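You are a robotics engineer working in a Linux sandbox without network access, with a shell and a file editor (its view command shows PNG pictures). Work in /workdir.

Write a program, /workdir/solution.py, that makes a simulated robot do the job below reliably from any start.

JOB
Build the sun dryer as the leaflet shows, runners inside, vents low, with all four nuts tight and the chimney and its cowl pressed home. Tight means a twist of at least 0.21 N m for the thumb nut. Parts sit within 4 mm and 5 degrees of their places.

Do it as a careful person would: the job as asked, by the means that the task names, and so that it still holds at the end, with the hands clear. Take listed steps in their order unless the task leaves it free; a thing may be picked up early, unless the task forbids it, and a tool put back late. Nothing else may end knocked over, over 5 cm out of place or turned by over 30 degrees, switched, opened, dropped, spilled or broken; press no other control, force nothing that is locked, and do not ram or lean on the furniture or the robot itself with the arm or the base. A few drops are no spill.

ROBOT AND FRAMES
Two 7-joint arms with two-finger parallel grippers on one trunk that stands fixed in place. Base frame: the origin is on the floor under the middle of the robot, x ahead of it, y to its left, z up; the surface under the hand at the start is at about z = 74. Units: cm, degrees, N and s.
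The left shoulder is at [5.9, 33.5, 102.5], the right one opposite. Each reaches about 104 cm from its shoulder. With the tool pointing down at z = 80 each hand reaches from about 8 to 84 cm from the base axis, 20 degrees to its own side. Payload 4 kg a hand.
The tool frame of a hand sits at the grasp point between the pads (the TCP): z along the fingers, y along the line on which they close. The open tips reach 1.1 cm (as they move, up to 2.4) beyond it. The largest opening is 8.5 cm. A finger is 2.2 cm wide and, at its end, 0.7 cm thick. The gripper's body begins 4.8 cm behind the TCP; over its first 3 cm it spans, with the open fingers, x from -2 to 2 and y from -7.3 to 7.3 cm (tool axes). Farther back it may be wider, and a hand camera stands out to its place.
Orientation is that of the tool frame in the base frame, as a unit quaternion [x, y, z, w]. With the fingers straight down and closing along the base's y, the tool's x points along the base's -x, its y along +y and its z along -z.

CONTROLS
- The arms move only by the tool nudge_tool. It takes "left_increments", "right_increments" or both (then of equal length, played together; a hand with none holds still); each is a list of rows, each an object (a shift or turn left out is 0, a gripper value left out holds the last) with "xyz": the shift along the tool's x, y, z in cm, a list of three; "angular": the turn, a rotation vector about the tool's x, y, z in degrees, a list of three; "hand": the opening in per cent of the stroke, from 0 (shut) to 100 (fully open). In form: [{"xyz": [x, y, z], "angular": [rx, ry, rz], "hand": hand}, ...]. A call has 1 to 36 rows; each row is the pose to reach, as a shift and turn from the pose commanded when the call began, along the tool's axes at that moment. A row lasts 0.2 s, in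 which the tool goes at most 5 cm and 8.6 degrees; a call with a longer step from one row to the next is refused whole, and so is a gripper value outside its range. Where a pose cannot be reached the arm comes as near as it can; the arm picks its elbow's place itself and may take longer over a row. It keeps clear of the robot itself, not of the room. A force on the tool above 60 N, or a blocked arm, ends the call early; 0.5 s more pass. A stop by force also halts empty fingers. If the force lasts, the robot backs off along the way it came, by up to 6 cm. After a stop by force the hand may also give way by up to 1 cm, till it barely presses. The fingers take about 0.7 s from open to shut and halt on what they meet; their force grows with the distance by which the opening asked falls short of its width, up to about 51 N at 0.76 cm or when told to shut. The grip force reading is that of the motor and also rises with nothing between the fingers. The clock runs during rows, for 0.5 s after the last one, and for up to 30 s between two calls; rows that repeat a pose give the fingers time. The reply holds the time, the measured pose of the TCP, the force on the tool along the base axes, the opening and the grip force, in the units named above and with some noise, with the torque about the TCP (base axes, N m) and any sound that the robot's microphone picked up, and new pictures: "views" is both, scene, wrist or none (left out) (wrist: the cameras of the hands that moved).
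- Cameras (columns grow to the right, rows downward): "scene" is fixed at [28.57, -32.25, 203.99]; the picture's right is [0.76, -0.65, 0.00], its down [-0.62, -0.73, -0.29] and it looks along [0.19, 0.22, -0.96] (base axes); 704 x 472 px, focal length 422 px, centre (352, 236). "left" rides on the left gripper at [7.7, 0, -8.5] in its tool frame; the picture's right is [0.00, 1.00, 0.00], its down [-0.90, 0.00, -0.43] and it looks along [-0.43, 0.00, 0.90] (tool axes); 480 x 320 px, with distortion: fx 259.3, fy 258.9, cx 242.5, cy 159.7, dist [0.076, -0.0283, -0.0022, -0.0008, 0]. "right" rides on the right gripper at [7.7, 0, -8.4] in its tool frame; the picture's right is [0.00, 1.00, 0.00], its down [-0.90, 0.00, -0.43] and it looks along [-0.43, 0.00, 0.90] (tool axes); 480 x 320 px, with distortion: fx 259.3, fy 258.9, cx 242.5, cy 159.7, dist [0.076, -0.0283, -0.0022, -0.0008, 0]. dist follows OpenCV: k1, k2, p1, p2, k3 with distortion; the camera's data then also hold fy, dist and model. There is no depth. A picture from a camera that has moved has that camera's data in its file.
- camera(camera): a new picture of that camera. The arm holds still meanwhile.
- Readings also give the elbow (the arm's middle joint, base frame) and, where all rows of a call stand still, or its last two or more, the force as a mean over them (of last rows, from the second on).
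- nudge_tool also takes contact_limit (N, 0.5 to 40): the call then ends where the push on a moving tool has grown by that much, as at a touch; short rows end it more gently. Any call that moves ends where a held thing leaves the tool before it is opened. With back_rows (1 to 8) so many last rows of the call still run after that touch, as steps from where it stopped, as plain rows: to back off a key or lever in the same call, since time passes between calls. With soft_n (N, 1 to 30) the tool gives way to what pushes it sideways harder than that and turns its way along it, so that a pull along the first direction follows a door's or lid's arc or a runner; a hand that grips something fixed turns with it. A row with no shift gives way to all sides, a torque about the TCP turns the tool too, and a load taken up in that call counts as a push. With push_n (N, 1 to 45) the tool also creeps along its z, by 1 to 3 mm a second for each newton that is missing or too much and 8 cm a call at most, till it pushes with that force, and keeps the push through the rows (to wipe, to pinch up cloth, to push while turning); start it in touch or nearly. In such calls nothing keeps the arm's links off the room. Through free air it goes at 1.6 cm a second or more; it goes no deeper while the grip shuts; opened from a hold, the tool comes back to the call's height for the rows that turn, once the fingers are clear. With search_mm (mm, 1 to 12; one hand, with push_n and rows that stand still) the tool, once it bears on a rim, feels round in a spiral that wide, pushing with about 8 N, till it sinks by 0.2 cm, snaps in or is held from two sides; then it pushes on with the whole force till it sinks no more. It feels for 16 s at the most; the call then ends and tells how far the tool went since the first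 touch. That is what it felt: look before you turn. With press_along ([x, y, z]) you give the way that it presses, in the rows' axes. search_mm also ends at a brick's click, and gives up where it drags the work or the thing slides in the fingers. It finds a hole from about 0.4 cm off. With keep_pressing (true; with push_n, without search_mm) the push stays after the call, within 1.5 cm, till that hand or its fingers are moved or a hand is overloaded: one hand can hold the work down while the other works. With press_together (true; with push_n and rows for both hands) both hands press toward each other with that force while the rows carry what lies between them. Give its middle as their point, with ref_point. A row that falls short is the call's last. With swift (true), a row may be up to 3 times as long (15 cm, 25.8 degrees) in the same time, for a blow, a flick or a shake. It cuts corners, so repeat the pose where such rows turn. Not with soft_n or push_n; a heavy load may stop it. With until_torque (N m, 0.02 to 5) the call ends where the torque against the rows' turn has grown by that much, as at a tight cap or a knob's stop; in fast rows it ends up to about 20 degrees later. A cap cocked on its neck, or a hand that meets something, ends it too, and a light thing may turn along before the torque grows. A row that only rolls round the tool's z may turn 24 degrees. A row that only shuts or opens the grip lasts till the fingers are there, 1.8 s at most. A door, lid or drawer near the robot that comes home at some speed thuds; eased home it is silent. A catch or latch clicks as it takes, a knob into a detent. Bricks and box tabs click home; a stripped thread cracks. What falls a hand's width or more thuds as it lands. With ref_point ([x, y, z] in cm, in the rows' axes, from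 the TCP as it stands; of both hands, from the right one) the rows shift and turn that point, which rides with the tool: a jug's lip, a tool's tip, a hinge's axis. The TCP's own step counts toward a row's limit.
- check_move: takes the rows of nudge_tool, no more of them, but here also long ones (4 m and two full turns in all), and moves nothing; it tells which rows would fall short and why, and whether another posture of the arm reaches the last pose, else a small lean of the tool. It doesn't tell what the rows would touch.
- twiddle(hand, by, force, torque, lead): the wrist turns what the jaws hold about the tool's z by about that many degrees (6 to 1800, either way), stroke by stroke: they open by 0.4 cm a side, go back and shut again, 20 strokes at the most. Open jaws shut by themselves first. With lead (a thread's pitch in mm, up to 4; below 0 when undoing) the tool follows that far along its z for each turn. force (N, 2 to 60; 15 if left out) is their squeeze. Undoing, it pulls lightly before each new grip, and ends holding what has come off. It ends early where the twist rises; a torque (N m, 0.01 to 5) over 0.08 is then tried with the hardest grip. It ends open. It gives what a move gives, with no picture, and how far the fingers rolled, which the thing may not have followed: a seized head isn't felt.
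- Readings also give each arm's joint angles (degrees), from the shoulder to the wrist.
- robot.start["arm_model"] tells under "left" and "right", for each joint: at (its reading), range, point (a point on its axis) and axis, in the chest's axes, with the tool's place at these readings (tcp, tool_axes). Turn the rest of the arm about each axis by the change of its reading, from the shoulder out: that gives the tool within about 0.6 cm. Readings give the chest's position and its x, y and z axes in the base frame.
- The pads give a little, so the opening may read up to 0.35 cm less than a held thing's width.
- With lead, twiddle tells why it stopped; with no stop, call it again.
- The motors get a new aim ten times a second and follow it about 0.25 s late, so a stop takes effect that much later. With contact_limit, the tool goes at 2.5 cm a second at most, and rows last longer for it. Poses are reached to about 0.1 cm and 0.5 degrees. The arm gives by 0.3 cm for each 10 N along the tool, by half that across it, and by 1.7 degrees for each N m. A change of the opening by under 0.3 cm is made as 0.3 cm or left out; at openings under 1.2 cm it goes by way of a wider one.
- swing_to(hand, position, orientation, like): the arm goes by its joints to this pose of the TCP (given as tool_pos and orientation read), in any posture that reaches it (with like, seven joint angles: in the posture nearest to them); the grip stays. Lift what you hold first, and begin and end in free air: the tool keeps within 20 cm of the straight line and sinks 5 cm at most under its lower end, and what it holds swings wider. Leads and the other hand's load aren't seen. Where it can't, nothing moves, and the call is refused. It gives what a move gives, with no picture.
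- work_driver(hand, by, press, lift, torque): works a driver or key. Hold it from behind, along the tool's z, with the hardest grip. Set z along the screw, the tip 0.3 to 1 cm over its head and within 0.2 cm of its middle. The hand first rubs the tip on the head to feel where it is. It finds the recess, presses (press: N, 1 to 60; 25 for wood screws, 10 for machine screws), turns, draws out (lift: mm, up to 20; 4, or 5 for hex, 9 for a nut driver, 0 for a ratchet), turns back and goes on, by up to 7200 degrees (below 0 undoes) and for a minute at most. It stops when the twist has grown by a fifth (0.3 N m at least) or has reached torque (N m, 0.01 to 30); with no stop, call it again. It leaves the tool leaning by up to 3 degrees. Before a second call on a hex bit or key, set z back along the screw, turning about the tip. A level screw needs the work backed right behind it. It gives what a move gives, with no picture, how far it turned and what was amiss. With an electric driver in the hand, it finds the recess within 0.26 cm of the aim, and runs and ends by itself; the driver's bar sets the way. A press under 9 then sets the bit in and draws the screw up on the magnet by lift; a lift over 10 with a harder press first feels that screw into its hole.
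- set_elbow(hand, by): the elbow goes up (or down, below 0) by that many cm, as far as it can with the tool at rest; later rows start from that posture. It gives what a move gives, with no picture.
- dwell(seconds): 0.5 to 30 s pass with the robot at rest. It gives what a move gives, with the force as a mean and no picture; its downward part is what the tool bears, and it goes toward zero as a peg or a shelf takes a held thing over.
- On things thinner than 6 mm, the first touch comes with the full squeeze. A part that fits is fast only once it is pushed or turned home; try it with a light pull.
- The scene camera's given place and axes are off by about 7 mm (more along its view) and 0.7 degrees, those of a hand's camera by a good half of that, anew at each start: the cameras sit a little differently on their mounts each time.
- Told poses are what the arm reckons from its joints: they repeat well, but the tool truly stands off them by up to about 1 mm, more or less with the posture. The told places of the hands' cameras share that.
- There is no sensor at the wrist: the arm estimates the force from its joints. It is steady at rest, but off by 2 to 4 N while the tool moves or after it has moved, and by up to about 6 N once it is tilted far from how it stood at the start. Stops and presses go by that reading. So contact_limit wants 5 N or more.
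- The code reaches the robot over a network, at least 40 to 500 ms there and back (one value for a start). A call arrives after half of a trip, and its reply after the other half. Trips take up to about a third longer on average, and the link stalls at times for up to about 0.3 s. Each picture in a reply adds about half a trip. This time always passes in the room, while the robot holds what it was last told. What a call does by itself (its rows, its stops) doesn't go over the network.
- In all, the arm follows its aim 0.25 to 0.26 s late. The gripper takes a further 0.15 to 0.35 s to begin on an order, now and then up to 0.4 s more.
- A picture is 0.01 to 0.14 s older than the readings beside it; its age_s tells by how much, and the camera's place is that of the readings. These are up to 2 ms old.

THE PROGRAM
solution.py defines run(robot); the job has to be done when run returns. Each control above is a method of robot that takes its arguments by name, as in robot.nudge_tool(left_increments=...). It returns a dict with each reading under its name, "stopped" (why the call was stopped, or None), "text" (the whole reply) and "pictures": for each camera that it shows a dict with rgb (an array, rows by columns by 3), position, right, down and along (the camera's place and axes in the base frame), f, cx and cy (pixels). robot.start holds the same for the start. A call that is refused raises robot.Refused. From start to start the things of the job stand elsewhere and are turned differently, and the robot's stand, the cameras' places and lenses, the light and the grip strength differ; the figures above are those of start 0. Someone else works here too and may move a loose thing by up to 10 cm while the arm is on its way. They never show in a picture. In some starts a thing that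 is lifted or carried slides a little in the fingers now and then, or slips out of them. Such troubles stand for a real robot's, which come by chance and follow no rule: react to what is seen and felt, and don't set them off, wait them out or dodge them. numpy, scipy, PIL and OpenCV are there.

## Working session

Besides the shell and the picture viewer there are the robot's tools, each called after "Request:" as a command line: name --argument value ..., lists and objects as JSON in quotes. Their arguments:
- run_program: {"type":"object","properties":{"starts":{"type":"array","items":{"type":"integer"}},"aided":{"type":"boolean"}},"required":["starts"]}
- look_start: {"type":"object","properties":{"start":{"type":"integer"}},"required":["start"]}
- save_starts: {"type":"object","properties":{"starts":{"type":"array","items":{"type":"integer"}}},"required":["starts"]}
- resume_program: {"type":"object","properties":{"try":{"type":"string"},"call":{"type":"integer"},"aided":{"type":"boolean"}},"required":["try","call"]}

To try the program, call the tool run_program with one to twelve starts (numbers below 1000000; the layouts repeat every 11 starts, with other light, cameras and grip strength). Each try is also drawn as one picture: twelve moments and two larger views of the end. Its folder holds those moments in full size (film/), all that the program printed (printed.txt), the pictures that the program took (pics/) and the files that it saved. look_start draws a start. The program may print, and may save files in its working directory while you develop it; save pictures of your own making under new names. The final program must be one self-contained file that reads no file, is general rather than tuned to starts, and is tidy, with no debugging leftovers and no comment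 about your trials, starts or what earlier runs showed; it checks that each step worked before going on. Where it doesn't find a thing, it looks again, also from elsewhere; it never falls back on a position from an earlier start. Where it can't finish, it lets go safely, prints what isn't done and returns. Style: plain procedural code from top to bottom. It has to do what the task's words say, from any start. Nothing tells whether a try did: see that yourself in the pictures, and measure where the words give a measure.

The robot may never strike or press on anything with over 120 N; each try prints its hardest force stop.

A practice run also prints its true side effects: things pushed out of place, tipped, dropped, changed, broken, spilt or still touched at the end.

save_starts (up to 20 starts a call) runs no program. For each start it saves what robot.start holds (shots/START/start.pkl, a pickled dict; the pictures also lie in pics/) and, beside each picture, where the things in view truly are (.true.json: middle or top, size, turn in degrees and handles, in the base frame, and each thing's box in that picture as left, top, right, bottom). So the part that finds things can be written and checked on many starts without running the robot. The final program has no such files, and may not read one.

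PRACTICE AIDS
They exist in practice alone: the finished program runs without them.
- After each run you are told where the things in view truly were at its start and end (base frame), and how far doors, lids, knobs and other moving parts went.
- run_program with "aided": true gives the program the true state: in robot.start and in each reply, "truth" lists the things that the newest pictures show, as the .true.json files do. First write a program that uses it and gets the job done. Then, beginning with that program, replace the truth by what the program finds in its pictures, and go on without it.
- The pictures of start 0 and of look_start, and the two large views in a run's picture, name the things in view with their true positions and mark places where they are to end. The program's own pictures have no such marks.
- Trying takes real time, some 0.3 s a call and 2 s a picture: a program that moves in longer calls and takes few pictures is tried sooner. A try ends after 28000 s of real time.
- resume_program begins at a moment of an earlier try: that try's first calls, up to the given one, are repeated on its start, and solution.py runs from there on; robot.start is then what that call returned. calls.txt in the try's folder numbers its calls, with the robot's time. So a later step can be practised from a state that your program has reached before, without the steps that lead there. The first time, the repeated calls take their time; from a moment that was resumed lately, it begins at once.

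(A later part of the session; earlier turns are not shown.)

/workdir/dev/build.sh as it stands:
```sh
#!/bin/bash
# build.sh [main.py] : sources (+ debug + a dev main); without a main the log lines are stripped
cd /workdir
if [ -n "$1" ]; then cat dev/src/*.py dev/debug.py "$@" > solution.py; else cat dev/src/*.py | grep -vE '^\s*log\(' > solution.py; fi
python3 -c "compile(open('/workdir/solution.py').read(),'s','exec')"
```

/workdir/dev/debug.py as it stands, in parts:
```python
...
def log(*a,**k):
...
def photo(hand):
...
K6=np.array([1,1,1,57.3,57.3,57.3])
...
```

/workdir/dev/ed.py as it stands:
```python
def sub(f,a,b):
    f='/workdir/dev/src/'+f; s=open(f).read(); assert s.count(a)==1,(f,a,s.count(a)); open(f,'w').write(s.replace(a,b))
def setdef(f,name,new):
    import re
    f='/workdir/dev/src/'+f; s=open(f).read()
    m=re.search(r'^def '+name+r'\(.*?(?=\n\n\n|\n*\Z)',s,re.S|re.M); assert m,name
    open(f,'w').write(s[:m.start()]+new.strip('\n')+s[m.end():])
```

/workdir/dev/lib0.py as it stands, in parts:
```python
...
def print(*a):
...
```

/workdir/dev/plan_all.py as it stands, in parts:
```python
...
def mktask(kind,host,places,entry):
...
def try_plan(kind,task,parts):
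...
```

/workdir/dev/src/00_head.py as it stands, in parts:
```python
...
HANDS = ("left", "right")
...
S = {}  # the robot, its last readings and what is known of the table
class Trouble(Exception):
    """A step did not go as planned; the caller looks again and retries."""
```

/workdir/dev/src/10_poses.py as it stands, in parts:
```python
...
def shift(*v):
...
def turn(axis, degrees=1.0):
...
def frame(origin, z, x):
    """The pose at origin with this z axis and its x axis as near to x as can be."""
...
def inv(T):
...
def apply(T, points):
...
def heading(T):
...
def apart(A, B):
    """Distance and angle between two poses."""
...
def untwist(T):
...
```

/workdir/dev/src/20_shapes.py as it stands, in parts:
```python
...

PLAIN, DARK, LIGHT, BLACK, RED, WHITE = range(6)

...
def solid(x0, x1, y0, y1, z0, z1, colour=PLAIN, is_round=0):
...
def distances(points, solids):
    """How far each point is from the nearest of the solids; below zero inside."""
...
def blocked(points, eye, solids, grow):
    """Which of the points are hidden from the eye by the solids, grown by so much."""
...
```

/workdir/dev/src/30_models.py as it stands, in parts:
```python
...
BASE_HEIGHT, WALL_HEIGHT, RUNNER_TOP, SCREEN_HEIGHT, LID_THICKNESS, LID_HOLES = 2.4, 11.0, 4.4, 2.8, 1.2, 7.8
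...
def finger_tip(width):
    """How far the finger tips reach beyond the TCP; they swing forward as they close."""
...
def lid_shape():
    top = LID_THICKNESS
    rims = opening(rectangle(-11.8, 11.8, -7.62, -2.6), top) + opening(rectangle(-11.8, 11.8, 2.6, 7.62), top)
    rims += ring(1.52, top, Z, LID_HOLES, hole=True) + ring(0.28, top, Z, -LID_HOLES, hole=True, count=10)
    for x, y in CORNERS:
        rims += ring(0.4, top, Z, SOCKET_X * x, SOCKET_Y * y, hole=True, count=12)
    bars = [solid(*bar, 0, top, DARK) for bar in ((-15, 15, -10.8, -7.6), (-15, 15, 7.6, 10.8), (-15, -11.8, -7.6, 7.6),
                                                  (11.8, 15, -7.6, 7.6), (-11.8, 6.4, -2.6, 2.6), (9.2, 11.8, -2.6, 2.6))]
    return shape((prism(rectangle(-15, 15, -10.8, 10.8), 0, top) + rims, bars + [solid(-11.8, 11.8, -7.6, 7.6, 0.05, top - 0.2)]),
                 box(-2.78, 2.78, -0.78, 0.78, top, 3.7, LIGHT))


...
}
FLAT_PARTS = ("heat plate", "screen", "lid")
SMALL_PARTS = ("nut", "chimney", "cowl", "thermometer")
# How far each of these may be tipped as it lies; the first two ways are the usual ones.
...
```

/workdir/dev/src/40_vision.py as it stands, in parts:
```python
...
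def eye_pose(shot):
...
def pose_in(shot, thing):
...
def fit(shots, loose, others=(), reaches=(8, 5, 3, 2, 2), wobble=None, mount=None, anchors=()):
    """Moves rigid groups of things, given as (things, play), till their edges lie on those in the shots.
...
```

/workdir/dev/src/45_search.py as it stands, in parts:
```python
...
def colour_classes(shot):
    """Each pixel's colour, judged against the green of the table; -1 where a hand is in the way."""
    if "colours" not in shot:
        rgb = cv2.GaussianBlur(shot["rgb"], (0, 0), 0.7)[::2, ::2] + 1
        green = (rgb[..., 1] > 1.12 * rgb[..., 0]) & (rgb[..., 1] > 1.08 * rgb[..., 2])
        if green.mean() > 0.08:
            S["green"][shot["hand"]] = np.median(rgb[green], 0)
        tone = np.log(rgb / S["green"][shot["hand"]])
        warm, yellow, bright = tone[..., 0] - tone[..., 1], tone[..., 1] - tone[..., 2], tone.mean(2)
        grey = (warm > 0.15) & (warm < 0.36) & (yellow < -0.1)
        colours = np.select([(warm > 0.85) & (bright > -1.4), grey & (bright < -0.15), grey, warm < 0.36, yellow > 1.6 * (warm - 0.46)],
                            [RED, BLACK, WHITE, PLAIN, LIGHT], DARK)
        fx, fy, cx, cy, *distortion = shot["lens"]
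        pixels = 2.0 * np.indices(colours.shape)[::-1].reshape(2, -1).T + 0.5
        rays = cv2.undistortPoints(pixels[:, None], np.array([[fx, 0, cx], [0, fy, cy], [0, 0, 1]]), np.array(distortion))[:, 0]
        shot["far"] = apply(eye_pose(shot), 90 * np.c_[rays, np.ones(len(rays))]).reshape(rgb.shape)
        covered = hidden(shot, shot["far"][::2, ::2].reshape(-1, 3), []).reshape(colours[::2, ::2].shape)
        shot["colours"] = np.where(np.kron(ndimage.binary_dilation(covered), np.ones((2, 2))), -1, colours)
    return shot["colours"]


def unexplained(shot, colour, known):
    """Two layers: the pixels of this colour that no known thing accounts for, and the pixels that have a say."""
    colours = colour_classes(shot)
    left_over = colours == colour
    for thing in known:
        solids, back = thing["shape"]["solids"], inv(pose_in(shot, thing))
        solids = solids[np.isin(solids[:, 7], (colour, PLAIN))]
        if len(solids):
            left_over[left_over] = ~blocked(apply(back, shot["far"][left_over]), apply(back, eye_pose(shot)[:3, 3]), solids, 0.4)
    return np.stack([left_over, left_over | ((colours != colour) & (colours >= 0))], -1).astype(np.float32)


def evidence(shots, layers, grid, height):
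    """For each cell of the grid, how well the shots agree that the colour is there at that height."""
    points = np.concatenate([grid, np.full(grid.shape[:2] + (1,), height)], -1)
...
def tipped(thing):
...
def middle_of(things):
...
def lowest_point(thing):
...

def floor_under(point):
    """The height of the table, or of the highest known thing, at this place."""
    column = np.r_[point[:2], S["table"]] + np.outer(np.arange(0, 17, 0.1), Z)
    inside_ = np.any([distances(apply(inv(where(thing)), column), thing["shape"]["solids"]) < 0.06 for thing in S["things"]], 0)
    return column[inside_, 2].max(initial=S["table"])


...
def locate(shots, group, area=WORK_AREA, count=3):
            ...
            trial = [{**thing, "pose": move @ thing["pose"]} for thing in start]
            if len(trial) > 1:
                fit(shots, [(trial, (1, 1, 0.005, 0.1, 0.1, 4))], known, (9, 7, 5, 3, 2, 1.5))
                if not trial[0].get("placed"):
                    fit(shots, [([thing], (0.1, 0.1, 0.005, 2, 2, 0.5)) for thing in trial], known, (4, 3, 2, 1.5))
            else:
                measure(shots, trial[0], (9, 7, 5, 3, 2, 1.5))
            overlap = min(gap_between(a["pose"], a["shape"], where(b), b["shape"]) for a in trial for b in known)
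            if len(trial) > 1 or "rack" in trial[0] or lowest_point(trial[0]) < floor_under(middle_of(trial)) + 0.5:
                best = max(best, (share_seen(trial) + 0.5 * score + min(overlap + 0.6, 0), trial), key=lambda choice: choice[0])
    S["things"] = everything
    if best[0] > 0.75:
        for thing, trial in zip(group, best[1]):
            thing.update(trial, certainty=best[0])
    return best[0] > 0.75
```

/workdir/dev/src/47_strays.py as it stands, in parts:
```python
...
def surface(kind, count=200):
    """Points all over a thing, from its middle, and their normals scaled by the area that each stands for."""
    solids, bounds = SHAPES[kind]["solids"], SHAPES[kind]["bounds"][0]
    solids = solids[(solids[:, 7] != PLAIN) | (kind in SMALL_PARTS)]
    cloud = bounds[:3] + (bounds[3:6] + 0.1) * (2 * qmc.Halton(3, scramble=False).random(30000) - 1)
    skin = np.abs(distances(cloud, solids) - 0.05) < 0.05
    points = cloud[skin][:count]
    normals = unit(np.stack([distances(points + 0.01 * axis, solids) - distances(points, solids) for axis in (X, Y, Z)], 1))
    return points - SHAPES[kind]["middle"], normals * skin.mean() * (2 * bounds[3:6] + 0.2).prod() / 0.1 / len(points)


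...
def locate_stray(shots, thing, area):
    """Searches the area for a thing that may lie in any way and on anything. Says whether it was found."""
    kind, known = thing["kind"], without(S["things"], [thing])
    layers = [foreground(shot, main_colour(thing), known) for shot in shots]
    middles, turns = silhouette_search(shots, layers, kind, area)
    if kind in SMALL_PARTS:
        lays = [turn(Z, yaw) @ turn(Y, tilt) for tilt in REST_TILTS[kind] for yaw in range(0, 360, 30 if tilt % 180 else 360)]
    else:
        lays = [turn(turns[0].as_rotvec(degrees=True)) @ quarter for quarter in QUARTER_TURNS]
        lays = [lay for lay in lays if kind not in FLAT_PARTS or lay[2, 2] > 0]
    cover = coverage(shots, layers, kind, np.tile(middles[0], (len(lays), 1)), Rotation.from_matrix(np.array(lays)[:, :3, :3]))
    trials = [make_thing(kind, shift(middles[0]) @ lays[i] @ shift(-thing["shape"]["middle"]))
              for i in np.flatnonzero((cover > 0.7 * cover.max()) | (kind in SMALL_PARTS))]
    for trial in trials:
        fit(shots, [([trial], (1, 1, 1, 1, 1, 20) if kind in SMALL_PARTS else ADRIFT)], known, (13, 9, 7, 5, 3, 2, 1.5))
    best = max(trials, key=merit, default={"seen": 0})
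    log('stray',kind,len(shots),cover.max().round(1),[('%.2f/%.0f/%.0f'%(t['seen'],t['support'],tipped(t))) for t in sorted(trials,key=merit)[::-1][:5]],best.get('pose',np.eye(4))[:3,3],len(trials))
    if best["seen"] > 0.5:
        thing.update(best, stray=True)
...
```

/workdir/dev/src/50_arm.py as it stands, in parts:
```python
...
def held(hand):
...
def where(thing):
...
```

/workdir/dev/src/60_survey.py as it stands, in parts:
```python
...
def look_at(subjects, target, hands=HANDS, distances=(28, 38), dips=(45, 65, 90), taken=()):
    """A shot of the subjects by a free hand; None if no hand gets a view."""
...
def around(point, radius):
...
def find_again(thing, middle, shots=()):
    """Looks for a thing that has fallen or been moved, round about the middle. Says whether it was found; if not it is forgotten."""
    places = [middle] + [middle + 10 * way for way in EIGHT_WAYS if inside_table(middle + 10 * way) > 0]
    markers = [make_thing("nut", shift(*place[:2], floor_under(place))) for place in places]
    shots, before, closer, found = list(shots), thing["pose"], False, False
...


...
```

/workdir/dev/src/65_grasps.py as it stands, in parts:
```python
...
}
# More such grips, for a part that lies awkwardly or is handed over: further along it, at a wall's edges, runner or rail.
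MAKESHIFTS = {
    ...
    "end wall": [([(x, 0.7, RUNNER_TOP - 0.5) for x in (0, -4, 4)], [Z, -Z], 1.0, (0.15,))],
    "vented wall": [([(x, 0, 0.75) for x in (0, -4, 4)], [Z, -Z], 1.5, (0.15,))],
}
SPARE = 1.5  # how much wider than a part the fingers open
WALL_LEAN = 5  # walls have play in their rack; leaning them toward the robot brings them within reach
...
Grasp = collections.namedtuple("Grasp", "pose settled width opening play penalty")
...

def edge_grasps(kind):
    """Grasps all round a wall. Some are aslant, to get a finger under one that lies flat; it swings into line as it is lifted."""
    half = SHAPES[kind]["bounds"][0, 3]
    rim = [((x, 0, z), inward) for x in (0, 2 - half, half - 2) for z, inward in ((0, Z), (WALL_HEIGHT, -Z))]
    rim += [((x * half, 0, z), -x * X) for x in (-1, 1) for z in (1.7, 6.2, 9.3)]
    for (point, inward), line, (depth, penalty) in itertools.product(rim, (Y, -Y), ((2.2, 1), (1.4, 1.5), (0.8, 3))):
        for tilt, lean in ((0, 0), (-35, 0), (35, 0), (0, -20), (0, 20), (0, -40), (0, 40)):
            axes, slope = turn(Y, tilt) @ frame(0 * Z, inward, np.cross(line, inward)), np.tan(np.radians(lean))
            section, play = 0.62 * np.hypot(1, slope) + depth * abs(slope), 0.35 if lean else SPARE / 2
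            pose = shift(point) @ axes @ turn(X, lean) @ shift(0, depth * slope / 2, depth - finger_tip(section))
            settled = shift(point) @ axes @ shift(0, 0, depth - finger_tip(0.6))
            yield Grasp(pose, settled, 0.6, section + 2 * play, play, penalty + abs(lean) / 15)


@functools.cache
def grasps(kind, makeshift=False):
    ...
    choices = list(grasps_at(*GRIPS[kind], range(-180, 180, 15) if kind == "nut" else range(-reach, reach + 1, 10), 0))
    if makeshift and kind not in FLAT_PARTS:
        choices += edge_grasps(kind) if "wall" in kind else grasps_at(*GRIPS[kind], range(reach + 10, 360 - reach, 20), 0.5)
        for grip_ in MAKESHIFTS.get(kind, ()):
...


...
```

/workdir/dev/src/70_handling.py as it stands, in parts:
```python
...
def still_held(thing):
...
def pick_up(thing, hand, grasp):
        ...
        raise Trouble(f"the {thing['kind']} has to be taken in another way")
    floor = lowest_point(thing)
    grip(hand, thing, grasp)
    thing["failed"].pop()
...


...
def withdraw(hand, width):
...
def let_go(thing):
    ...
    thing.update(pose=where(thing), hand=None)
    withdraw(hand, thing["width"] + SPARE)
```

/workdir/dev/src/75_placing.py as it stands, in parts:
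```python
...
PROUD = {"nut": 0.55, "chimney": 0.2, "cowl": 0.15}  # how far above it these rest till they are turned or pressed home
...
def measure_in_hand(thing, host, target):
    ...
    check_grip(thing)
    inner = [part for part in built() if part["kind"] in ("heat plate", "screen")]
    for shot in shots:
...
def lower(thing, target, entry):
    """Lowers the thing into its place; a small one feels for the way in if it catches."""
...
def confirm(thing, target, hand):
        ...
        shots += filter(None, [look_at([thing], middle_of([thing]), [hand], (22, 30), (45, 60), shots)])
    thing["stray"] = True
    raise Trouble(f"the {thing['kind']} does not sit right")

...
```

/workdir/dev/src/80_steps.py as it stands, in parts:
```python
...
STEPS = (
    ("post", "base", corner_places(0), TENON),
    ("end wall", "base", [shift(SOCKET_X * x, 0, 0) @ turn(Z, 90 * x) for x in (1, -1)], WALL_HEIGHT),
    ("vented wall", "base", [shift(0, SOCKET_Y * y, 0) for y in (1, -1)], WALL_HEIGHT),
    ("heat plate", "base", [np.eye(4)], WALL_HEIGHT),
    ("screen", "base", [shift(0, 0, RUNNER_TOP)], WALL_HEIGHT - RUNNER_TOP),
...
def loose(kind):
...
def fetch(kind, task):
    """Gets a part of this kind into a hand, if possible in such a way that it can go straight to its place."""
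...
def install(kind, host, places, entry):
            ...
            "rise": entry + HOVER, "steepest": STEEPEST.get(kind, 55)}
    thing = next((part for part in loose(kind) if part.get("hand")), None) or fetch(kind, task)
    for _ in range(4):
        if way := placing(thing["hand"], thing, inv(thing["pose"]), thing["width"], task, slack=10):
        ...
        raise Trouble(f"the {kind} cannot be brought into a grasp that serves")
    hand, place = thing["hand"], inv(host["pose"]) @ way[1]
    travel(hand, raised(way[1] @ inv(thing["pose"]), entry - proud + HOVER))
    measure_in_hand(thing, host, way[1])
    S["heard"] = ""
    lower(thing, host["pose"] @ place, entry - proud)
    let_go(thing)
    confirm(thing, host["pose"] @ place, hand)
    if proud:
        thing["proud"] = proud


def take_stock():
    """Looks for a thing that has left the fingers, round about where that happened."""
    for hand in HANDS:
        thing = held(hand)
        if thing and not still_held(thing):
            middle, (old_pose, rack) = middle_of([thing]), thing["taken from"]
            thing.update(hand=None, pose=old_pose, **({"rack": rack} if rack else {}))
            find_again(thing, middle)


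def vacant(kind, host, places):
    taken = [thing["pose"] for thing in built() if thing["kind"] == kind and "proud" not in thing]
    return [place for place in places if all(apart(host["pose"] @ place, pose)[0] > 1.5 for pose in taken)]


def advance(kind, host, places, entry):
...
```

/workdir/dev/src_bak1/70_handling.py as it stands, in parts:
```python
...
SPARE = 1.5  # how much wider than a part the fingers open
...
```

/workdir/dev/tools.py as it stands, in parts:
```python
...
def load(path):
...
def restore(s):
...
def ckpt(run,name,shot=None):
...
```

```bash
cd /workdir; cat > dev/e1.py <<'E'
exec(open('/workdir/dev/ed.py').read())
sub('20_shapes.py',"PLAIN, DARK, LIGHT, BLACK, RED, WHITE = range(6)","PLAIN, DARK, LIGHT, BLACK, RED, WHITE, GLASS = range(7)")
sub('30_models.py',"solid(-11.8, 11.8, -7.6, 7.6, 0.05, top - 0.2)]","solid(-11.8, 11.8, -7.6, 7.6, 0.05, top - 0.2, GLASS)]")
sub('30_models.py','''FLAT_PARTS = ("heat plate", "screen", "lid")
''','''INNER_PARTS = ("heat plate", "screen")
FLAT_PARTS = (*INNER_PARTS, "lid")
''')
sub('75_placing.py','part["kind"] in ("heat plate", "screen")]','part["kind"] in INNER_PARTS]')
sub('45_search.py','''        fx, fy, cx, cy, *distortion = shot["lens"]
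''','''        shot["dull"] = ~np.isin(colours, (RED, BLACK)) & (bright < 0.55)
        fx, fy, cx, cy, *distortion = shot["lens"]
''')
setdef('45_search.py','unexplained','''
def unexplained(shot, colour, known):
    """Two layers: the pixels of this colour that no known thing accounts for, and the pixels that have a say."""
    colours = colour_classes(shot)
    left_over = colours == colour
    if any(thing["kind"] == "lid" and thing.get("placed") for thing in known):
        known = [thing for thing in known if thing["kind"] not in INNER_PARTS]
    for thing, (paints, pixels) in itertools.product(known, (((colour, PLAIN), True), ((GLASS,), shot["dull"]))):
        solids, back, doubt = thing["shape"]["solids"], inv(pose_in(shot, thing)), left_over & pixels
        solids = solids[np.isin(solids[:, 7], paints)]
        if len(solids):
            left_over[doubt] = ~blocked(apply(back, shot["far"][doubt]), apply(back, eye_pose(shot)[:3, 3]), solids, 0.4)
    return np.stack([left_over, left_over | ((colours != colour) & (colours >= 0))], -1).astype(np.float32)
''')
sub('47_strays.py','solids[(solids[:, 7] != PLAIN) | (kind in SMALL_PARTS)]','solids[~np.isin(solids[:, 7], (PLAIN, GLASS)) | (kind in SMALL_PARTS)]')
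setdef('45_search.py','floor_under','''
def floor_under(point, things):
    """The height of the table, or of the highest of the things, at this place."""
    column = np.r_[point[:2], S["table"]] + np.outer(np.arange(0, 17, 0.1), Z)
    filled = np.any([distances(apply(inv(where(thing)), column), thing["shape"]["solids"]) < 0.06 for thing in things], 0)
    return column[filled, 2].max(initial=S["table"])


def supported(thing, known):
    return lowest_point(thing) < floor_under(middle_of([thing]), known) + 0.6
''')
sub('45_search.py','or lowest_point(trial[0]) < floor_under(middle_of(trial)) + 0.5:','or supported(trial[0], known):')
sub('60_survey.py','floor_under(place))','floor_under(place, S["things"]))')
sub('47_strays.py','''    best = max(trials, key=merit, default={"seen": 0})
''','''    best = max([trial for trial in trials if kind not in SMALL_PARTS or supported(trial, known)], key=merit, default={"seen": 0})
''')
setdef('75_placing.py','confirm','''
def sits_at(thing, target):
    """Whether the thing has been found in this place; it then counts as built in."""
    kind = thing["kind"]
    near = (np.abs(thing["pose"] - target)[:3, 3] < (0.35, 0.35, 0.65 if kind in FLAT_PARTS else 0.35)).all()
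    if near and tipped(thing) < 3 and (kind in SMALL_PARTS or apart(thing["pose"], target)[1] < 5):
        thing.update(placed=True, pose=frame(np.r_[thing["pose"][:2, 3], target[2, 3]], Z, thing["pose"][:3, 0]))
        thing.update({"proud": PROUD[kind]} if kind in PROUD else {})
    return thing.get("placed", False)


def confirm(thing, target, hand, least_seen=0.5):
    """Checks in a picture or two that the thing, out of the fingers, sits in its place."""
    shots = [photo(hand)]
    for _ in range(2):
        thing["pose"] = target @ turn(Z, heading(inv(target) @ thing["pose"]))
        fit(shots, [([thing], (0.2, 0.2, 0.2, 1, 1, 2))], S["things"], (6, 4, 3, 2, 1.5))
        log('placed %.2f'%thing['seen'],thing['kind'],thing['shown'],untwist(inv(target)@where(thing))*K6)
        if thing["seen"] > least_seen and sits_at(thing, target):
            return True
        shots += filter(None, [look_at([thing], middle_of([thing]), [hand], (22, 30), (45, 60), shots)])
    return False
''')
sub('80_steps.py','''    S["heard"] = ""
    lower(thing, host["pose"] @ place, entry - proud)
    let_go(thing)
    confirm(thing, host["pose"] @ place, hand)
    if proud:
        thing["proud"] = proud
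''','''    lower(thing, host["pose"] @ place, entry - proud)
    let_go(thing)
    if not confirm(thing, host["pose"] @ place, hand):
        find_again(thing, middle_of([thing]))
        raise Trouble(f"the {kind} does not sit right")
''')
sub('80_steps.py','''    thing = next((part for part in loose(kind) if part.get("hand")), None) or fetch(kind, task)
''','''    if any(sits_at(part, target) for part in loose(kind) if not part.get("hand") for target in task["targets"]):
        return
    thing = next((part for part in loose(kind) if part.get("hand")), None) or fetch(kind, task)
''')
sub('80_steps.py','''    hand, place = thing["hand"], inv(host["pose"]) @ way[1]
''','''    hand, place, thing["target"] = thing["hand"], inv(host["pose"]) @ way[1], way[1]
''')
setdef('80_steps.py','take_stock','''
def take_stock():
    """Looks for a thing that has left the fingers: in its place, if it was right over that, and else round about."""
    for hand in HANDS:
        thing = held(hand)
        if thing and not still_held(thing):
            thing.update(hand=None, pose=where(thing))
            middle, (old_pose, rack), target = middle_of([thing]), thing["taken from"], thing.pop("target", None)
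            if target is not None and np.linalg.norm((thing["pose"] - target)[:2, 3]) < 1.5:
                rise_from(hand)
                if confirm(thing, target, hand, 0.65):
                    continue
            thing.update(pose=old_pose, **({"rack": rack} if rack else {}))
            find_again(thing, middle)
''')
sub('80_steps.py','rise_from(hand)','withdraw(hand, thing["width"] + SPARE)')
sub('70_handling.py','''    floor = lowest_point(thing)
''','''    floor, S["heard"] = lowest_point(thing), ""
''')
E
python3 dev/e1.py; grep -hE "^placed" runs/02[0-3]*/log.txt | awk '{print $2}' | sort -n | awk '{a[NR]=$1} END{print a[1],a[int(NR*.05)],a[int(NR*.1)],a[int(NR*.25)],a[int(NR/2)],NR}'; for r in runs/023_start{28,30,31}; do grep -E "^placed" $r/log.txt | awk '{printf "%s/%s ",$2,$3}'; echo; done
```

```text
0.46 0.68 0.75 0.87 0.91 278
0.91/154.0 0.88/148.0 0.85/150.0 0.88/146.0 0.69/80.0 0.60/80.0 0.92/48.0 0.92/48.0 0.89/94.0 0.95/193.0 0.95/192.0 0.89/232.0 0.91/42.0 0.87/42.0 0.87/42.0 0.92/84.0 0.91/42.0 0.91/42.0 0.86/95.0 0.91/40.0 0.91/40.0 
0.95/157.0 0.91/151.0 0.91/145.0 0.91/148.0 0.77/82.0 0.68/80.0 0.93/50.0 0.93/50.0 0.94/93.0 0.91/223.0 0.95/221.0 0.96/222.0 0.91/42.0 0.91/42.0 0.89/42.0 0.85/42.0 0.87/101.0 0.89/40.0 0.91/40.0 
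0.90/128.0 0.91/128.0 0.94/128.0 0.85/91.0 0.71/110.0 0.93/55.0 0.55/191.0 0.72/50.0 0.93/52.0 0.90/95.0 0.95/191.0 0.95/193.0 0.90/235.0 0.91/42.0 0.91/42.0 0.89/42.0 0.91/42.0 0.87/98.0 0.91/40.0 0.91/40.0 
```

```bash
cd /workdir; cat > dev/e1.py <<'E'
exec(open('/workdir/dev/ed.py').read())
sub('80_steps.py','''        find_again(thing, middle_of([thing]))
        raise Trouble(f"the {kind} does not sit right")''','''        thing["stray"] = True
        raise Trouble(f"the {kind} does not sit right")''')
sub('80_steps.py','''for part in loose(kind) if not part.get("hand") for target''','''for part in loose(kind) if not part.get("hand") and part["seen"] > 0.6 for target''')
sub('65_grasps.py','''    "vented wall": [([(x, 0, 0.75) for x in (0, -4, 4)], [Z, -Z], 1.5, (0.15,))],
}
''','''}
# The parts that can be taken by an edge: the frame at the middle of their board, with y across it, and its half sizes.
BOARDS = {
    "end wall": (shift(0, 0, WALL_HEIGHT / 2), 8.5, 0.3, WALL_HEIGHT / 2),
    "vented wall": (shift(0, 0, WALL_HEIGHT / 2), 12.5, 0.3, WALL_HEIGHT / 2),
    "heat plate": (shift(0, 0, 0.1) @ turn(X, 90), 11.86, 0.1, 8.7),
    "screen": (shift(0, 0, SCREEN_HEIGHT / 2) @ turn(X, 90), 12.7, SCREEN_HEIGHT / 2, 7.8),
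    "lid": (shift(0, 0, LID_THICKNESS / 2) @ turn(X, 90), 15, LID_THICKNESS / 2, 10.8),
}
''')
sub('65_grasps.py',"further along it, at a wall's edges, runner or rail.","further along it, or at a wall's runner.")
setdef('65_grasps.py','edge_grasps','''
def edge_grasps(kind):
    """Grasps all round a board. Some are aslant, to get a finger under a wall that lies flat; it swings into line as it is lifted."""
    board, long, thick, high = BOARDS[kind]
    rim = [((x, 0, z * high), -z * Z) for x in (0, 2 - long, long - 2) for z in (-1, 1)]
    rim += [((x * long, 0, z), -x * X) for x in (-1, 1) for z in (1.7 - high, 0.7, high - 1.7)]
    ways = [(0, 0), (-35, 0), (35, 0)] + [(0, lean) for lean in (-20, 20, -40, 40) if kind not in FLAT_PARTS]
    for (point, inward), line, (depth, penalty), (tilt, lean) in itertools.product(rim, (Y, -Y), ((2.2, 1), (1.4, 1.5), (0.8, 3)), ways):
        axes = board @ shift(point) @ turn(Y, tilt) @ frame(0 * Z, inward, np.cross(line, inward))
        slope = np.tan(np.radians(lean))
        section, play = 2 * thick * np.hypot(1, slope) + depth * abs(slope), 0.35 if lean else SPARE / 2
        pose = axes @ turn(X, lean) @ shift(0, depth * slope / 2, depth - finger_tip(section))
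        settled = axes @ shift(0, 0, depth - finger_tip(2 * thick))
        yield Grasp(pose, settled, 2 * thick, section + 2 * play, play, penalty + abs(lean) / 15)
''')
sub('65_grasps.py','''    if makeshift and kind not in FLAT_PARTS:
        choices += edge_grasps(kind) if "wall" in kind else''','''    if makeshift:
        choices += edge_grasps(kind) if kind in BOARDS else''')
E
python3 dev/e1.py; cat > dev/t.py <<'E'
from plan_all import *
def case(run,ck,ns,kind,middle=None):
    ckpt(run,ck); shots=[load(f'/workdir/runs/{run}/s{n:03d}') for n in ns]; th=restore(shots[-1]); S['base']=th[0]
    return shots,th
shots,th=case('023_start23','8',(107,108,109),'chimney')
t=next((t for t in th if t['kind']=='chimney'),None); t['hand']=None
t0=time.time(); print(locate_stray(shots,t,around(np.array([50,-14.]),20)),t['pose'][:3,3],tipped(t),time.time()-t0)
lid=next(t for t in th if t['kind']=='lid'); print(apply(lid['pose'],(LID_HOLES,0,1.2)))
shots,th=case('023_start27','4',(67,68,69),'screen')
t=min((t for t in th if t['kind']=='screen'),key=lambda t:-tipped(t)); print(tipped(t),t['pose'][:3,2],t.get('stray'))
k=4; _,hk,places,entry=STEPS[k]; task=mktask('screen',S['base'],places,entry)
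th_,way,txt=try_plan('screen',task,[t]); print(txt,way and way[2][2:])
E
cd dev; python3 t.py
```

```text
stray chimney 3 10.3 ['0.87/162/0', '0.57/46/180', '0.36/-22/92', '0.31/-35/92', '0.32/-40/92'] [ 51.561 -16.361  88.733] 14
True [ 51.561 -16.361  88.733] 0.0939395704714484 3.362476348876953
[ 51.509 -16.377  88.522]
71.18882701405138 [ 0.575 -0.752  0.322] True
H:r 1.5/20/2s (2.8, np.float64(4.3), 0.75, 1.0)
```

```bash
cd /workdir; dev/build.sh /dev/null; python3 dev/lint.py 2>&1 | grep -v "unused local" | head -20
```

```text
undefined set()
unused {'resume', '_os'}
long [322, 324, 809, 1190, 1337, 1536, 1551, 1552, 1572, 1799, 1992, 2116, 2121, 2122, 2127, 2128, 2134, 2142] 2143 lines
```

Request:
run_program --starts '[33,34,35,36,37,38]'

```text
start 33: the program ran to its end; ended at 1748 s after 445 calls; force stops 0; side effects: none; picture: runs/024_start33/film.png
truly, at the start (base frame, cm): dryer base middle [49.2, -9.9, 75.2], turned -85.0 degrees; corner post middle [50.0, -32.5, 82.4], turned -90.0 degrees; corner post middle [55.2, -32.5, 82.4], turned -90.0 degrees; corner post middle [60.4, -32.5, 82.4], turned -90.0 degrees; corner post middle [65.6, -32.4, 82.4], turned -90.0 degrees; end wall middle [69.3, -6.9, 80.3], turned 105.0 degrees; vented wall middle [76.4, -5.0, 80.3], turned -75.0 degrees; end wall middle [72.5, -6.0, 80.3], turned 105.0 degrees; vented wall middle [79.7, -4.1, 80.3], turned -75.0 degrees; heat plate middle [64.5, 33.8, 75.4], turned -89.0 degrees; drying screen middle [35.9, -54.5, 75.4], turned -86.0 degrees; drying screen middle [68.8, -53.5, 75.4], turned -54.0 degrees; glazed lid middle [39.4, 40.6, 75.9], turned -84.0 degrees; thermometer middle [35.2, 15.9, 75.7], turned -135.0 degrees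; thumb nut middle [25.1, 11.2, 74.8], turned -129.0 degrees; thumb nut middle [46.8, 13.3, 76.0], turned 115.0 degrees
truly, at the end (base frame, cm): dryer base middle [49.2, -9.9, 75.2], turned -85.0 degrees; corner post middle [39.0, 2.5, 82.2], turned -87.0 degrees; corner post middle [57.2, 4.0, 82.2], turned -177.0 degrees; corner post middle [59.4, -22.3, 82.2], turned 93.0 degrees; corner post middle [41.1, -23.7, 82.2], turned 3.0 degrees; end wall middle [48.2, 2.9, 81.9], turned -175.0 degrees; vented wall middle [58.3, -9.1, 81.9], turned -85.0 degrees; end wall middle [50.2, -22.6, 81.9], turned 5.0 degrees; vented wall middle [40.0, -10.6, 81.9], turned -85.0 degrees; heat plate middle [49.2, -9.8, 77.8], turned -85.0 degrees; drying screen middle [49.2, -9.8, 82.2], turned -85.0 degrees; drying screen middle [49.1, -9.8, 85.0], turned -86.0 degrees; glazed lid middle [49.1, -9.8, 89.3], turned -85.0 degrees; thermometer middle [48.5, -2.0, 88.3], turned -175.0 degrees; thumb nut middle [59.4, -22.3, 89.4], turned 124.0 degrees; thumb nut middle [57.2, 4.0, 89.4], turned 46.0 degrees
the post has to be taken in another way
the end wall did not go in
the nut did not come tight
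The sun dryer is built.

start 34: the program ran to its end; ended at 1819 s after 486 calls; force stops 0; side effects: none; picture: runs/024_start34/film.png
truly, at the start (base frame, cm): dryer base middle [51.4, -8.6, 75.2], turned -89.0 degrees; corner post middle [51.9, -29.0, 82.4], turned -90.0 degrees; corner post middle [57.1, -29.0, 82.4], turned -90.0 degrees; corner post middle [62.3, -29.0, 82.4], turned -90.0 degrees; corner post middle [67.5, -29.0, 82.4], turned -90.0 degrees; end wall middle [68.1, -8.4, 80.3], turned 90.0 degrees; vented wall middle [75.5, -8.4, 80.3], turned -90.0 degrees; end wall middle [71.5, -8.4, 80.3], turned 90.0 degrees; vented wall middle [78.9, -8.4, 80.3], turned -90.0 degrees; heat plate middle [65.3, 30.4, 75.4], turned -177.0 degrees; drying screen middle [38.5, -50.2, 75.4], turned -86.0 degrees; drying screen middle [63.9, -53.6, 75.4], turned 110.0 degrees; glazed lid middle [38.6, 35.1, 75.9], turned -86.0 degrees; thermometer middle [32.0, -10.5, 75.7], turned -163.0 degrees; thumb nut middle [24.9, 13.3, 74.8], turned -122.0 degrees; thumb nut middle [45.6, 14.3, 74.8], turned 140.0 degrees
truly, at the end (base frame, cm): dryer base middle [51.4, -8.6, 75.2], turned -89.0 degrees; corner post middle [41.9, 4.4, 82.2], turned -91.0 degrees; corner post middle [42.5, -22.0, 82.2], turned 0.0 degrees; end wall middle [51.7, -21.4, 81.9], turned 1.0 degrees; vented wall middle [60.6, -8.4, 81.9], turned -89.0 degrees; vented wall middle [42.2, -8.8, 81.9], turned -89.0 degrees; heat plate middle [51.3, -8.6, 77.8], turned 91.0 degrees; drying screen middle [51.4, -8.7, 82.2], turned -89.0 degrees; drying screen middle [51.4, -8.7, 85.0], turned 92.0 degrees; glazed lid middle [51.4, -8.5, 89.3], turned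 -89.0 degrees; thermometer middle [51.3, -0.7, 88.3], turned 151.0 degrees; thumb nut middle [41.9, 4.4, 89.4], turned 172.0 degrees; thumb nut middle [60.9, -21.6, 89.4], turned 87.0 degrees; thumb nut middle [60.3, 4.8, 89.4], turned -3.0 degrees; thumb nut middle [42.5, -22.0, 89.4], turned -111.0 degrees; chimney middle [51.5, -16.3, 91.9], turned 135.0 degrees
the vented wall has to be taken in another way
the vented wall did not go in
the vented wall did not go in
the vented wall did not go in
the vented wall did not go in
the lid has left the fingers
The sun dryer is built.

start 35: the program ran to its end; ended at 1755 s after 458 calls; force stops 0; side effects: none; picture: runs/024_start35/film.png
truly, at the start (base frame, cm): dryer base middle [50.0, -15.0, 75.2], turned -90.0 degrees; corner post middle [45.1, -36.3, 82.4], turned -99.0 degrees; corner post middle [50.2, -37.1, 82.4], turned -99.0 degrees; corner post middle [55.3, -37.9, 82.4], turned -99.0 degrees; corner post middle [60.5, -38.8, 82.4], turned -99.0 degrees; end wall middle [67.4, -24.2, 80.3], turned 95.0 degrees; vented wall middle [74.8, -23.5, 80.3], turned -85.0 degrees; end wall middle [70.8, -23.9, 80.3], turned 95.0 degrees; vented wall middle [78.2, -23.2, 80.3], turned -85.0 degrees; heat plate middle [66.6, 34.8, 75.4], turned -116.0 degrees; drying screen middle [33.6, -66.8, 75.4], turned 96.0 degrees; drying screen middle [63.4, -62.1, 75.4], turned 15.0 degrees; glazed lid middle [38.3, 36.6, 75.9], turned -98.0 degrees; thermometer middle [27.6, -21.2, 75.7], turned -5.0 degrees; thumb nut middle [41.9, 13.9, 74.8], turned -74.0 degrees; thumb nut middle [76.2, 2.4, 74.8], turned 134.0 degrees
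truly, at the end (base frame, cm): dryer base middle [50.0, -15.0, 75.2], turned -90.0 degrees; corner post middle [40.8, -1.8, 82.2], turned -92.0 degrees; corner post middle [59.2, -28.2, 82.2], turned 89.0 degrees; corner post middle [59.2, -1.8, 82.2], turned 179.0 degrees; corner post middle [40.8, -28.2, 82.2], turned -2.0 degrees; end wall middle [50.0, -2.2, 81.9], turned -180.0 degrees; vented wall middle [59.2, -15.0, 81.9], turned -90.0 degrees; end wall middle [50.0, -27.8, 81.9], turned 0.0 degrees; vented wall middle [40.8, -14.9, 81.9], turned -90.0 degrees; heat plate middle [50.1, -15.1, 77.8], turned 90.0 degrees; drying screen middle [50.0, -15.0, 85.0], turned 90.0 degrees; drying screen middle [50.1, -14.9, 82.2], turned 90.0 degrees; glazed lid middle [50.1, -15.1, 89.3], turned -90.0 degrees; thermometer middle [50.1, -7.2, 88.3], turned 39.0 degrees; thumb nut middle [59.2, -28.2, 89.4], turned -138.0 degrees; thumb nut middle [40.8, -28.2, 89.4], turned 60.0 degrees
the post did not go in
the screen did not go in
The sun dryer is built.

start 36: the program ran to its end; ended at 757 s after 347 calls; force stops 0; side effects: none; picture: runs/024_start36/film.png
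truly, at the start (base frame, cm): dryer base middle [49.8, -14.1, 75.2], turned -96.0 degrees; corner post middle [40.8, -38.2, 82.4], turned -86.0 degrees; corner post middle [46.0, -37.8, 82.4], turned -86.0 degrees; corner post middle [51.2, -37.4, 82.4], turned -86.0 degrees; corner post middle [56.4, -37.1, 82.4], turned -86.0 degrees; end wall middle [69.5, -26.5, 80.3], turned 119.0 degrees; vented wall middle [76.1, -22.9, 80.3], turned -61.0 degrees; end wall middle [72.5, -24.8, 80.3], turned 119.0 degrees; vented wall middle [79.0, -21.2, 80.3], turned -61.0 degrees; heat plate middle [63.9, 28.6, 75.4], turned 104.0 degrees; drying screen middle [37.8, -57.7, 75.4], turned -91.0 degrees; drying screen middle [69.2, -59.0, 75.4], turned -69.0 degrees; glazed lid middle [36.3, 35.9, 75.9], turned 79.0 degrees; thermometer middle [28.5, -27.1, 75.7], turned 120.0 degrees; thumb nut middle [34.3, 5.7, 74.8], turned -89.0 degrees; thumb nut middle [68.2, -3.1, 74.8], turned -39.0 degrees
truly, at the end (base frame, cm): dryer base middle [49.8, -14.1, 75.2], turned -96.0 degrees; corner post middle [57.5, -28.4, 82.2], turned 84.0 degrees; corner post middle [39.2, -26.4, 82.2], turned -6.0 degrees; corner post middle [60.4, -2.0, 82.2], turned 175.0 degrees; corner post middle [41.9, 0.0, 82.2], turned -96.0 degrees; end wall middle [51.0, -1.3, 81.9], turned 174.0 degrees; vented wall middle [58.9, -15.2, 81.9], turned -96.0 degrees; end wall middle [48.4, -27.0, 81.9], turned -6.0 degrees; vented wall middle [40.6, -13.2, 81.9], turned -96.0 degrees; heat plate middle [49.8, -14.2, 77.8], turned 84.0 degrees; drying screen middle [49.7, -14.1, 82.2], turned -96.0 degrees; drying screen middle [49.7, -14.1, 85.0], turned -96.0 degrees; glazed lid middle [50.0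, -14.6, 90.5], turned -97.0 degrees; thermometer middle [28.5, -27.1, 75.7], turned 120.0 degrees; thumb nut middle [32.0, 11.9, 74.8], turned -119.0 degrees; thumb nut middle [68.2, -3.1, 74.8], turned -39.0 degrees
the fingers closed to 0.0 cm on the lid
the lid was not where it had been
the nut did not go in
the nut did not go in
the dryer was not where it had been
the dryer was not where it had been
the dryer was not where it had been
the nut did not go in
the dryer was not where it had been
the dryer was not where it had been
the nut did not go in
the nut did not go in
Not built in: nut, nut, nut, nut, chimney, thermometer, cowl

start 37: the program ran to its end; ended at 1765 s after 474 calls; force stops 0; side effects: none; picture: runs/024_start37/film.png
truly, at the start (base frame, cm): dryer base middle [50.0, -15.0, 75.2], turned -90.0 degrees; corner post middle [39.0, -35.5, 82.4], turned -94.0 degrees; corner post middle [44.1, -35.8, 82.4], turned -94.0 degrees; corner post middle [49.3, -36.2, 82.4], turned -94.0 degrees; corner post middle [54.5, -36.5, 82.4], turned -94.0 degrees; end wall middle [67.4, -15.2, 80.3], turned 72.0 degrees; vented wall middle [74.4, -17.6, 80.3], turned -108.0 degrees; end wall middle [70.6, -16.3, 80.3], turned 72.0 degrees; vented wall middle [77.7, -18.6, 80.3], turned -108.0 degrees; heat plate middle [67.5, 25.8, 75.4], turned 79.0 degrees; drying screen middle [38.2, -66.1, 75.4], turned -86.0 degrees; drying screen middle [69.2, -56.6, 75.4], turned -51.0 degrees; glazed lid middle [43.7, 29.4, 75.9], turned 91.0 degrees; thermometer middle [26.2, 2.8, 75.7], turned 93.0 degrees; thumb nut middle [68.2, 1.9, 74.8], turned -29.0 degrees; thumb nut middle [25.2, 14.5, 74.8], turned 93.0 degrees
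truly, at the end (base frame, cm): dryer base middle [50.0, -15.0, 75.2], turned -90.0 degrees; corner post middle [59.2, -28.2, 82.2], turned 89.0 degrees; corner post middle [40.8, -1.8, 82.2], turned -92.0 degrees; corner post middle [40.8, -28.2, 82.2], turned -2.0 degrees; corner post middle [59.2, -1.8, 82.2], turned 178.0 degrees; end wall middle [49.9, -27.8, 81.9], turned 0.0 degrees; vented wall middle [59.2, -15.0, 81.9], turned -90.0 degrees; end wall middle [50.0, -2.2, 81.9], turned -180.0 degrees; vented wall middle [40.8, -15.0, 81.9], turned -90.0 degrees; heat plate middle [50.1, -14.9, 77.8], turned 90.0 degrees; drying screen middle [50.0, -14.9, 82.2], turned -91.0 degrees; drying screen middle [50.0, -15.0, 85.0], turned -91.0 degrees; glazed lid middle [50.1, -15.0, 89.3], turned -90.0 degrees; thermometer middle [50.1, -7.3, 88.3], turned 2.0 degrees; thumb nut middle [40.8, -1.8, 89.4], turned -49.0 degrees; thumb nut middle [59.2, -28.2, 89.4], turned -3.0 degrees
the screen did not go in
the nut was not where it had been
The sun dryer is built.

start 38: the program ran to its end; ended at 1608 s after 388 calls; force stops 0; side effects: none; picture: runs/024_start38/film.png
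truly, at the start (base frame, cm): dryer base middle [55.0, -13.4, 75.2], turned -91.0 degrees; corner post middle [58.8, -38.3, 82.4], turned -86.0 degrees; corner post middle [64.0, -37.9, 82.4], turned -86.0 degrees; corner post middle [69.2, -37.5, 82.4], turned -86.0 degrees; corner post middle [74.4, -37.1, 82.4], turned -86.0 degrees; end wall middle [70.5, -15.0, 80.3], turned 94.0 degrees; vented wall middle [77.9, -14.5, 80.3], turned -86.0 degrees; end wall middle [73.9, -14.8, 80.3], turned 94.0 degrees; vented wall middle [81.3, -14.3, 80.3], turned -86.0 degrees; heat plate middle [70.9, 30.9, 75.4], turned 155.0 degrees; drying screen middle [44.5, -60.2, 75.4], turned 83.0 degrees; drying screen middle [72.8, -56.5, 75.4], turned 154.0 degrees; glazed lid middle [43.0, 31.7, 75.9], turned -90.0 degrees; thermometer middle [36.6, -14.7, 75.7], turned 96.0 degrees; thumb nut middle [54.5, 9.7, 76.0], turned -165.0 degrees; thumb nut middle [76.2, 12.3, 74.8], turned 175.0 degrees
truly, at the end (base frame, cm): dryer base middle [55.0, -13.4, 75.2], turned -91.0 degrees; corner post middle [46.0, -0.1, 82.2], turned -93.0 degrees; corner post middle [64.3, -0.4, 82.2], turned 178.0 degrees; corner post middle [45.6, -26.5, 82.2], turned -1.0 degrees; corner post middle [64.0, -26.8, 82.2], turned 87.0 degrees; end wall middle [54.8, -26.2, 81.9], turned -1.0 degrees; vented wall middle [45.8, -13.4, 81.9], turned -91.0 degrees; vented wall middle [64.2, -13.6, 81.9], turned -91.0 degrees; heat plate middle [55.1, -13.6, 77.8], turned 89.0 degrees; drying screen middle [54.9, -13.4, 82.2], turned 89.0 degrees; drying screen middle [55.0, -13.4, 85.0], turned -91.0 degrees; glazed lid middle [55.0, -13.4, 89.3], turned -91.0 degrees; thermometer middle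 [36.6, -14.7, 75.7], turned 96.0 degrees; thumb nut middle [46.0, -0.1, 89.4], turned 162.0 degrees; thumb nut middle [64.3, -0.4, 89.4], turned 115.0 degrees; thumb nut middle [70.3, -2.1, 74.8], turned -61.0 degrees
the vented wall did not go in
there is no way to take the nut to its place
there is no way to take the nut to its place
there is no way to take the nut to its place
there is no way to take the nut to its place
there is no way to take the nut to its place
there is no way to take the nut to its place
there is no way to take the nut to its place
there is no way to take the nut to its place
there is no way to take the nut to its place
there is no way to take the nut to its place
Not built in: nut, chimney, thermometer, cowl
```

```bash
cd /workdir; cat dev/lg.sh; dev/lg.sh 024_start36 230 | awk '/STEP DONE screen/{n++} n>=2' | head -60
```

```text
#!/bin/bash
# lg.sh run : the summary lines of a log (no plain moves)
grep -vE '^#.*(\] *$|photo)' /workdir/runs/$1/log.txt | sed -E 's/ (e|T|q)=\[[^]]*\]//g; s/; the commanded pose.*//; s/the force on the tool changed by as much as was asked/contact/; s/stopped in row/row/; s/ rt=[0-9]+//; s/\{[^}]*\}//; s/  +/ /g' | cut -c1-${2:-170}
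STEP DONE screen
CHECKPOINT 6 call 230
PLAN lid transfer right 1.4 slant 10 (1.55, 3.05, 0.75, 0.4)
pre-grasp lid 0.88 414.0 [-0.07 0.01 -0. -0.02 -0.02 -0.13]
TROUBLE the fingers closed to 0.0 cm on the lid
PLAN lid transfer left 1.9 slant 0 (1.55, 3.05, 0.75, 0.0)
pre-grasp lid 0.54 404.0 [ 0.1 -0.18 -0. 0.03 -0.03 179.91]
second look 0.49 850.0 [ 0.14 -0.2 -0. 0.12 0.07 179.8 ]
FOUND AGAIN lid 3 0.83 [37.69 41.5 73.99] tip 0 False
TROUBLE the lid was not where it had been
PLAN lid transfer left 1.4 slant 0 (1.55, 3.05, 0.75, 0.0)
pre-grasp lid 0.93 404.0 [-0.09 0. -0. 0.01 0.01 -0.05]
in hand 2 0.90 621.0 [-0.06 -0.02 0.12 0.01 0.15 0.08] host 0.72 all 0.66 [-0.03 -0.01 0. -0. 0. -0.03]
peek 0.79 [-0.03 0. -0.05 0.02 0.03 0.08]
lowered False [-0.05 0.04 -0.05 -0.02 0.19 -0.13]
placed 0.85 lid 230.0 [-0.06 0.07 0.01 0.1 0.03 -0.16]
STEP DONE lid
CHECKPOINT 7 call 263
PLAN nut transfer right 0.2 slant 0 (2.7, 4.2, 0.75, 0.0)
pre-grasp nut 0.77 35.0 [ -0.03 -0.1 -0. -0. 0.01 -18.5 ]
in hand 1 0.84 21.0 [-0.04 0. 0.19 -0. -0.89 0. ] host 0.70 all 0.43 [-0.1 -0.13 0.01 0. -0. -0.03]
#275 t=536.6 advance/install/lower r nudge n=5 p=[60.22, -1.97, 93.69] F=[-0.8, -0.9, 0.0] w=2.68 row 5 (right hand): contact
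lowered row 5 (right hand): contact
searched [ 0.3 -0.02 1.64 0.73 0.25 -1.07]
TROUBLE the nut did not go in
in hand 1 0.80 21.0 [-0. 0. 0.02 -0. -0.48 0. ] host 0.70 all 0.45 [ 0.03 0.14 -0.01 -0.01 0. -0.05]
#281 t=559.1 advance/install/lower r nudge n=8 p=[60.33, -1.89, 93.7] F=[0.8, -1.8, -0.4] w=2.68 row 4 (right hand): contact
lowered row 4 (right hand): contact
searched [ 0.11 0.26 1.65 -0.04 -0.03 -0.92]
TROUBLE the nut did not go in
dryer seen 0.3892242690327892
TROUBLE the dryer was not where it had been
dryer seen 0.3999636943272703
TROUBLE the dryer was not where it had been
dryer seen 0.39802827315012934
TROUBLE the dryer was not where it had been
in hand 1 0.85 22.0 [-0.01 -0. 0.02 0.01 0.11 -0.01] host 0.46 all 0.44 [ 0.02 -0.01 -0.01 -0.01 -0. 0.03]
#315 t=655.0 advance/install/lower r nudge n=9 p=[60.39, -1.93, 93.69] F=[-0.2, -1.1, 0.5] w=2.68 row 5 (right hand): contact
lowered row 5 (right hand): contact
searched [ 0.26 0.09 1.72 0.55 -0.24 -0.52]
TROUBLE the nut did not go in
dryer seen 0.3774156412344239
TROUBLE the dryer was not where it had been
dryer seen 0.3861831444384779
TROUBLE the dryer was not where it had been
in hand 1 0.85 22.0 [ 0. 0. 0. 0. -0.04 -0. ] host 0.71 all 0.40 [ 0.03 -0. -0. -0. 0. 0.06]
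#334 t=698.8 advance/install/lower r nudge n=6 p=[60.27, -1.98, 93.7] F=[-0.5, 0.1, 0.0] w=2.68 row 6 (right hand): contact
lowered row 6 (right hand): contact
searched [ 0.16 0.01 1.69 0.47 0.38 -1.03]
TROUBLE the nut did not go in
in hand 1 0.84 21.0 [ 0.04 0. -0.05 -0. -0.31 -0. ] host 0.72 all 0.44 [ 0. -0.01 -0.01 -0.01 0. 0.02]
#339 t=720.5 advance/install/lower r nudge n=6 p=[60.26, -1.93, 93.73] F=[0.2, -0.8, 0.1] w=2.68 row 6 (right hand): contact
lowered row 6 (right hand): contact
searched [ 0.19 0.02 1.78 0.71 0.42 -0.32]
TROUBLE the nut did not go in
```

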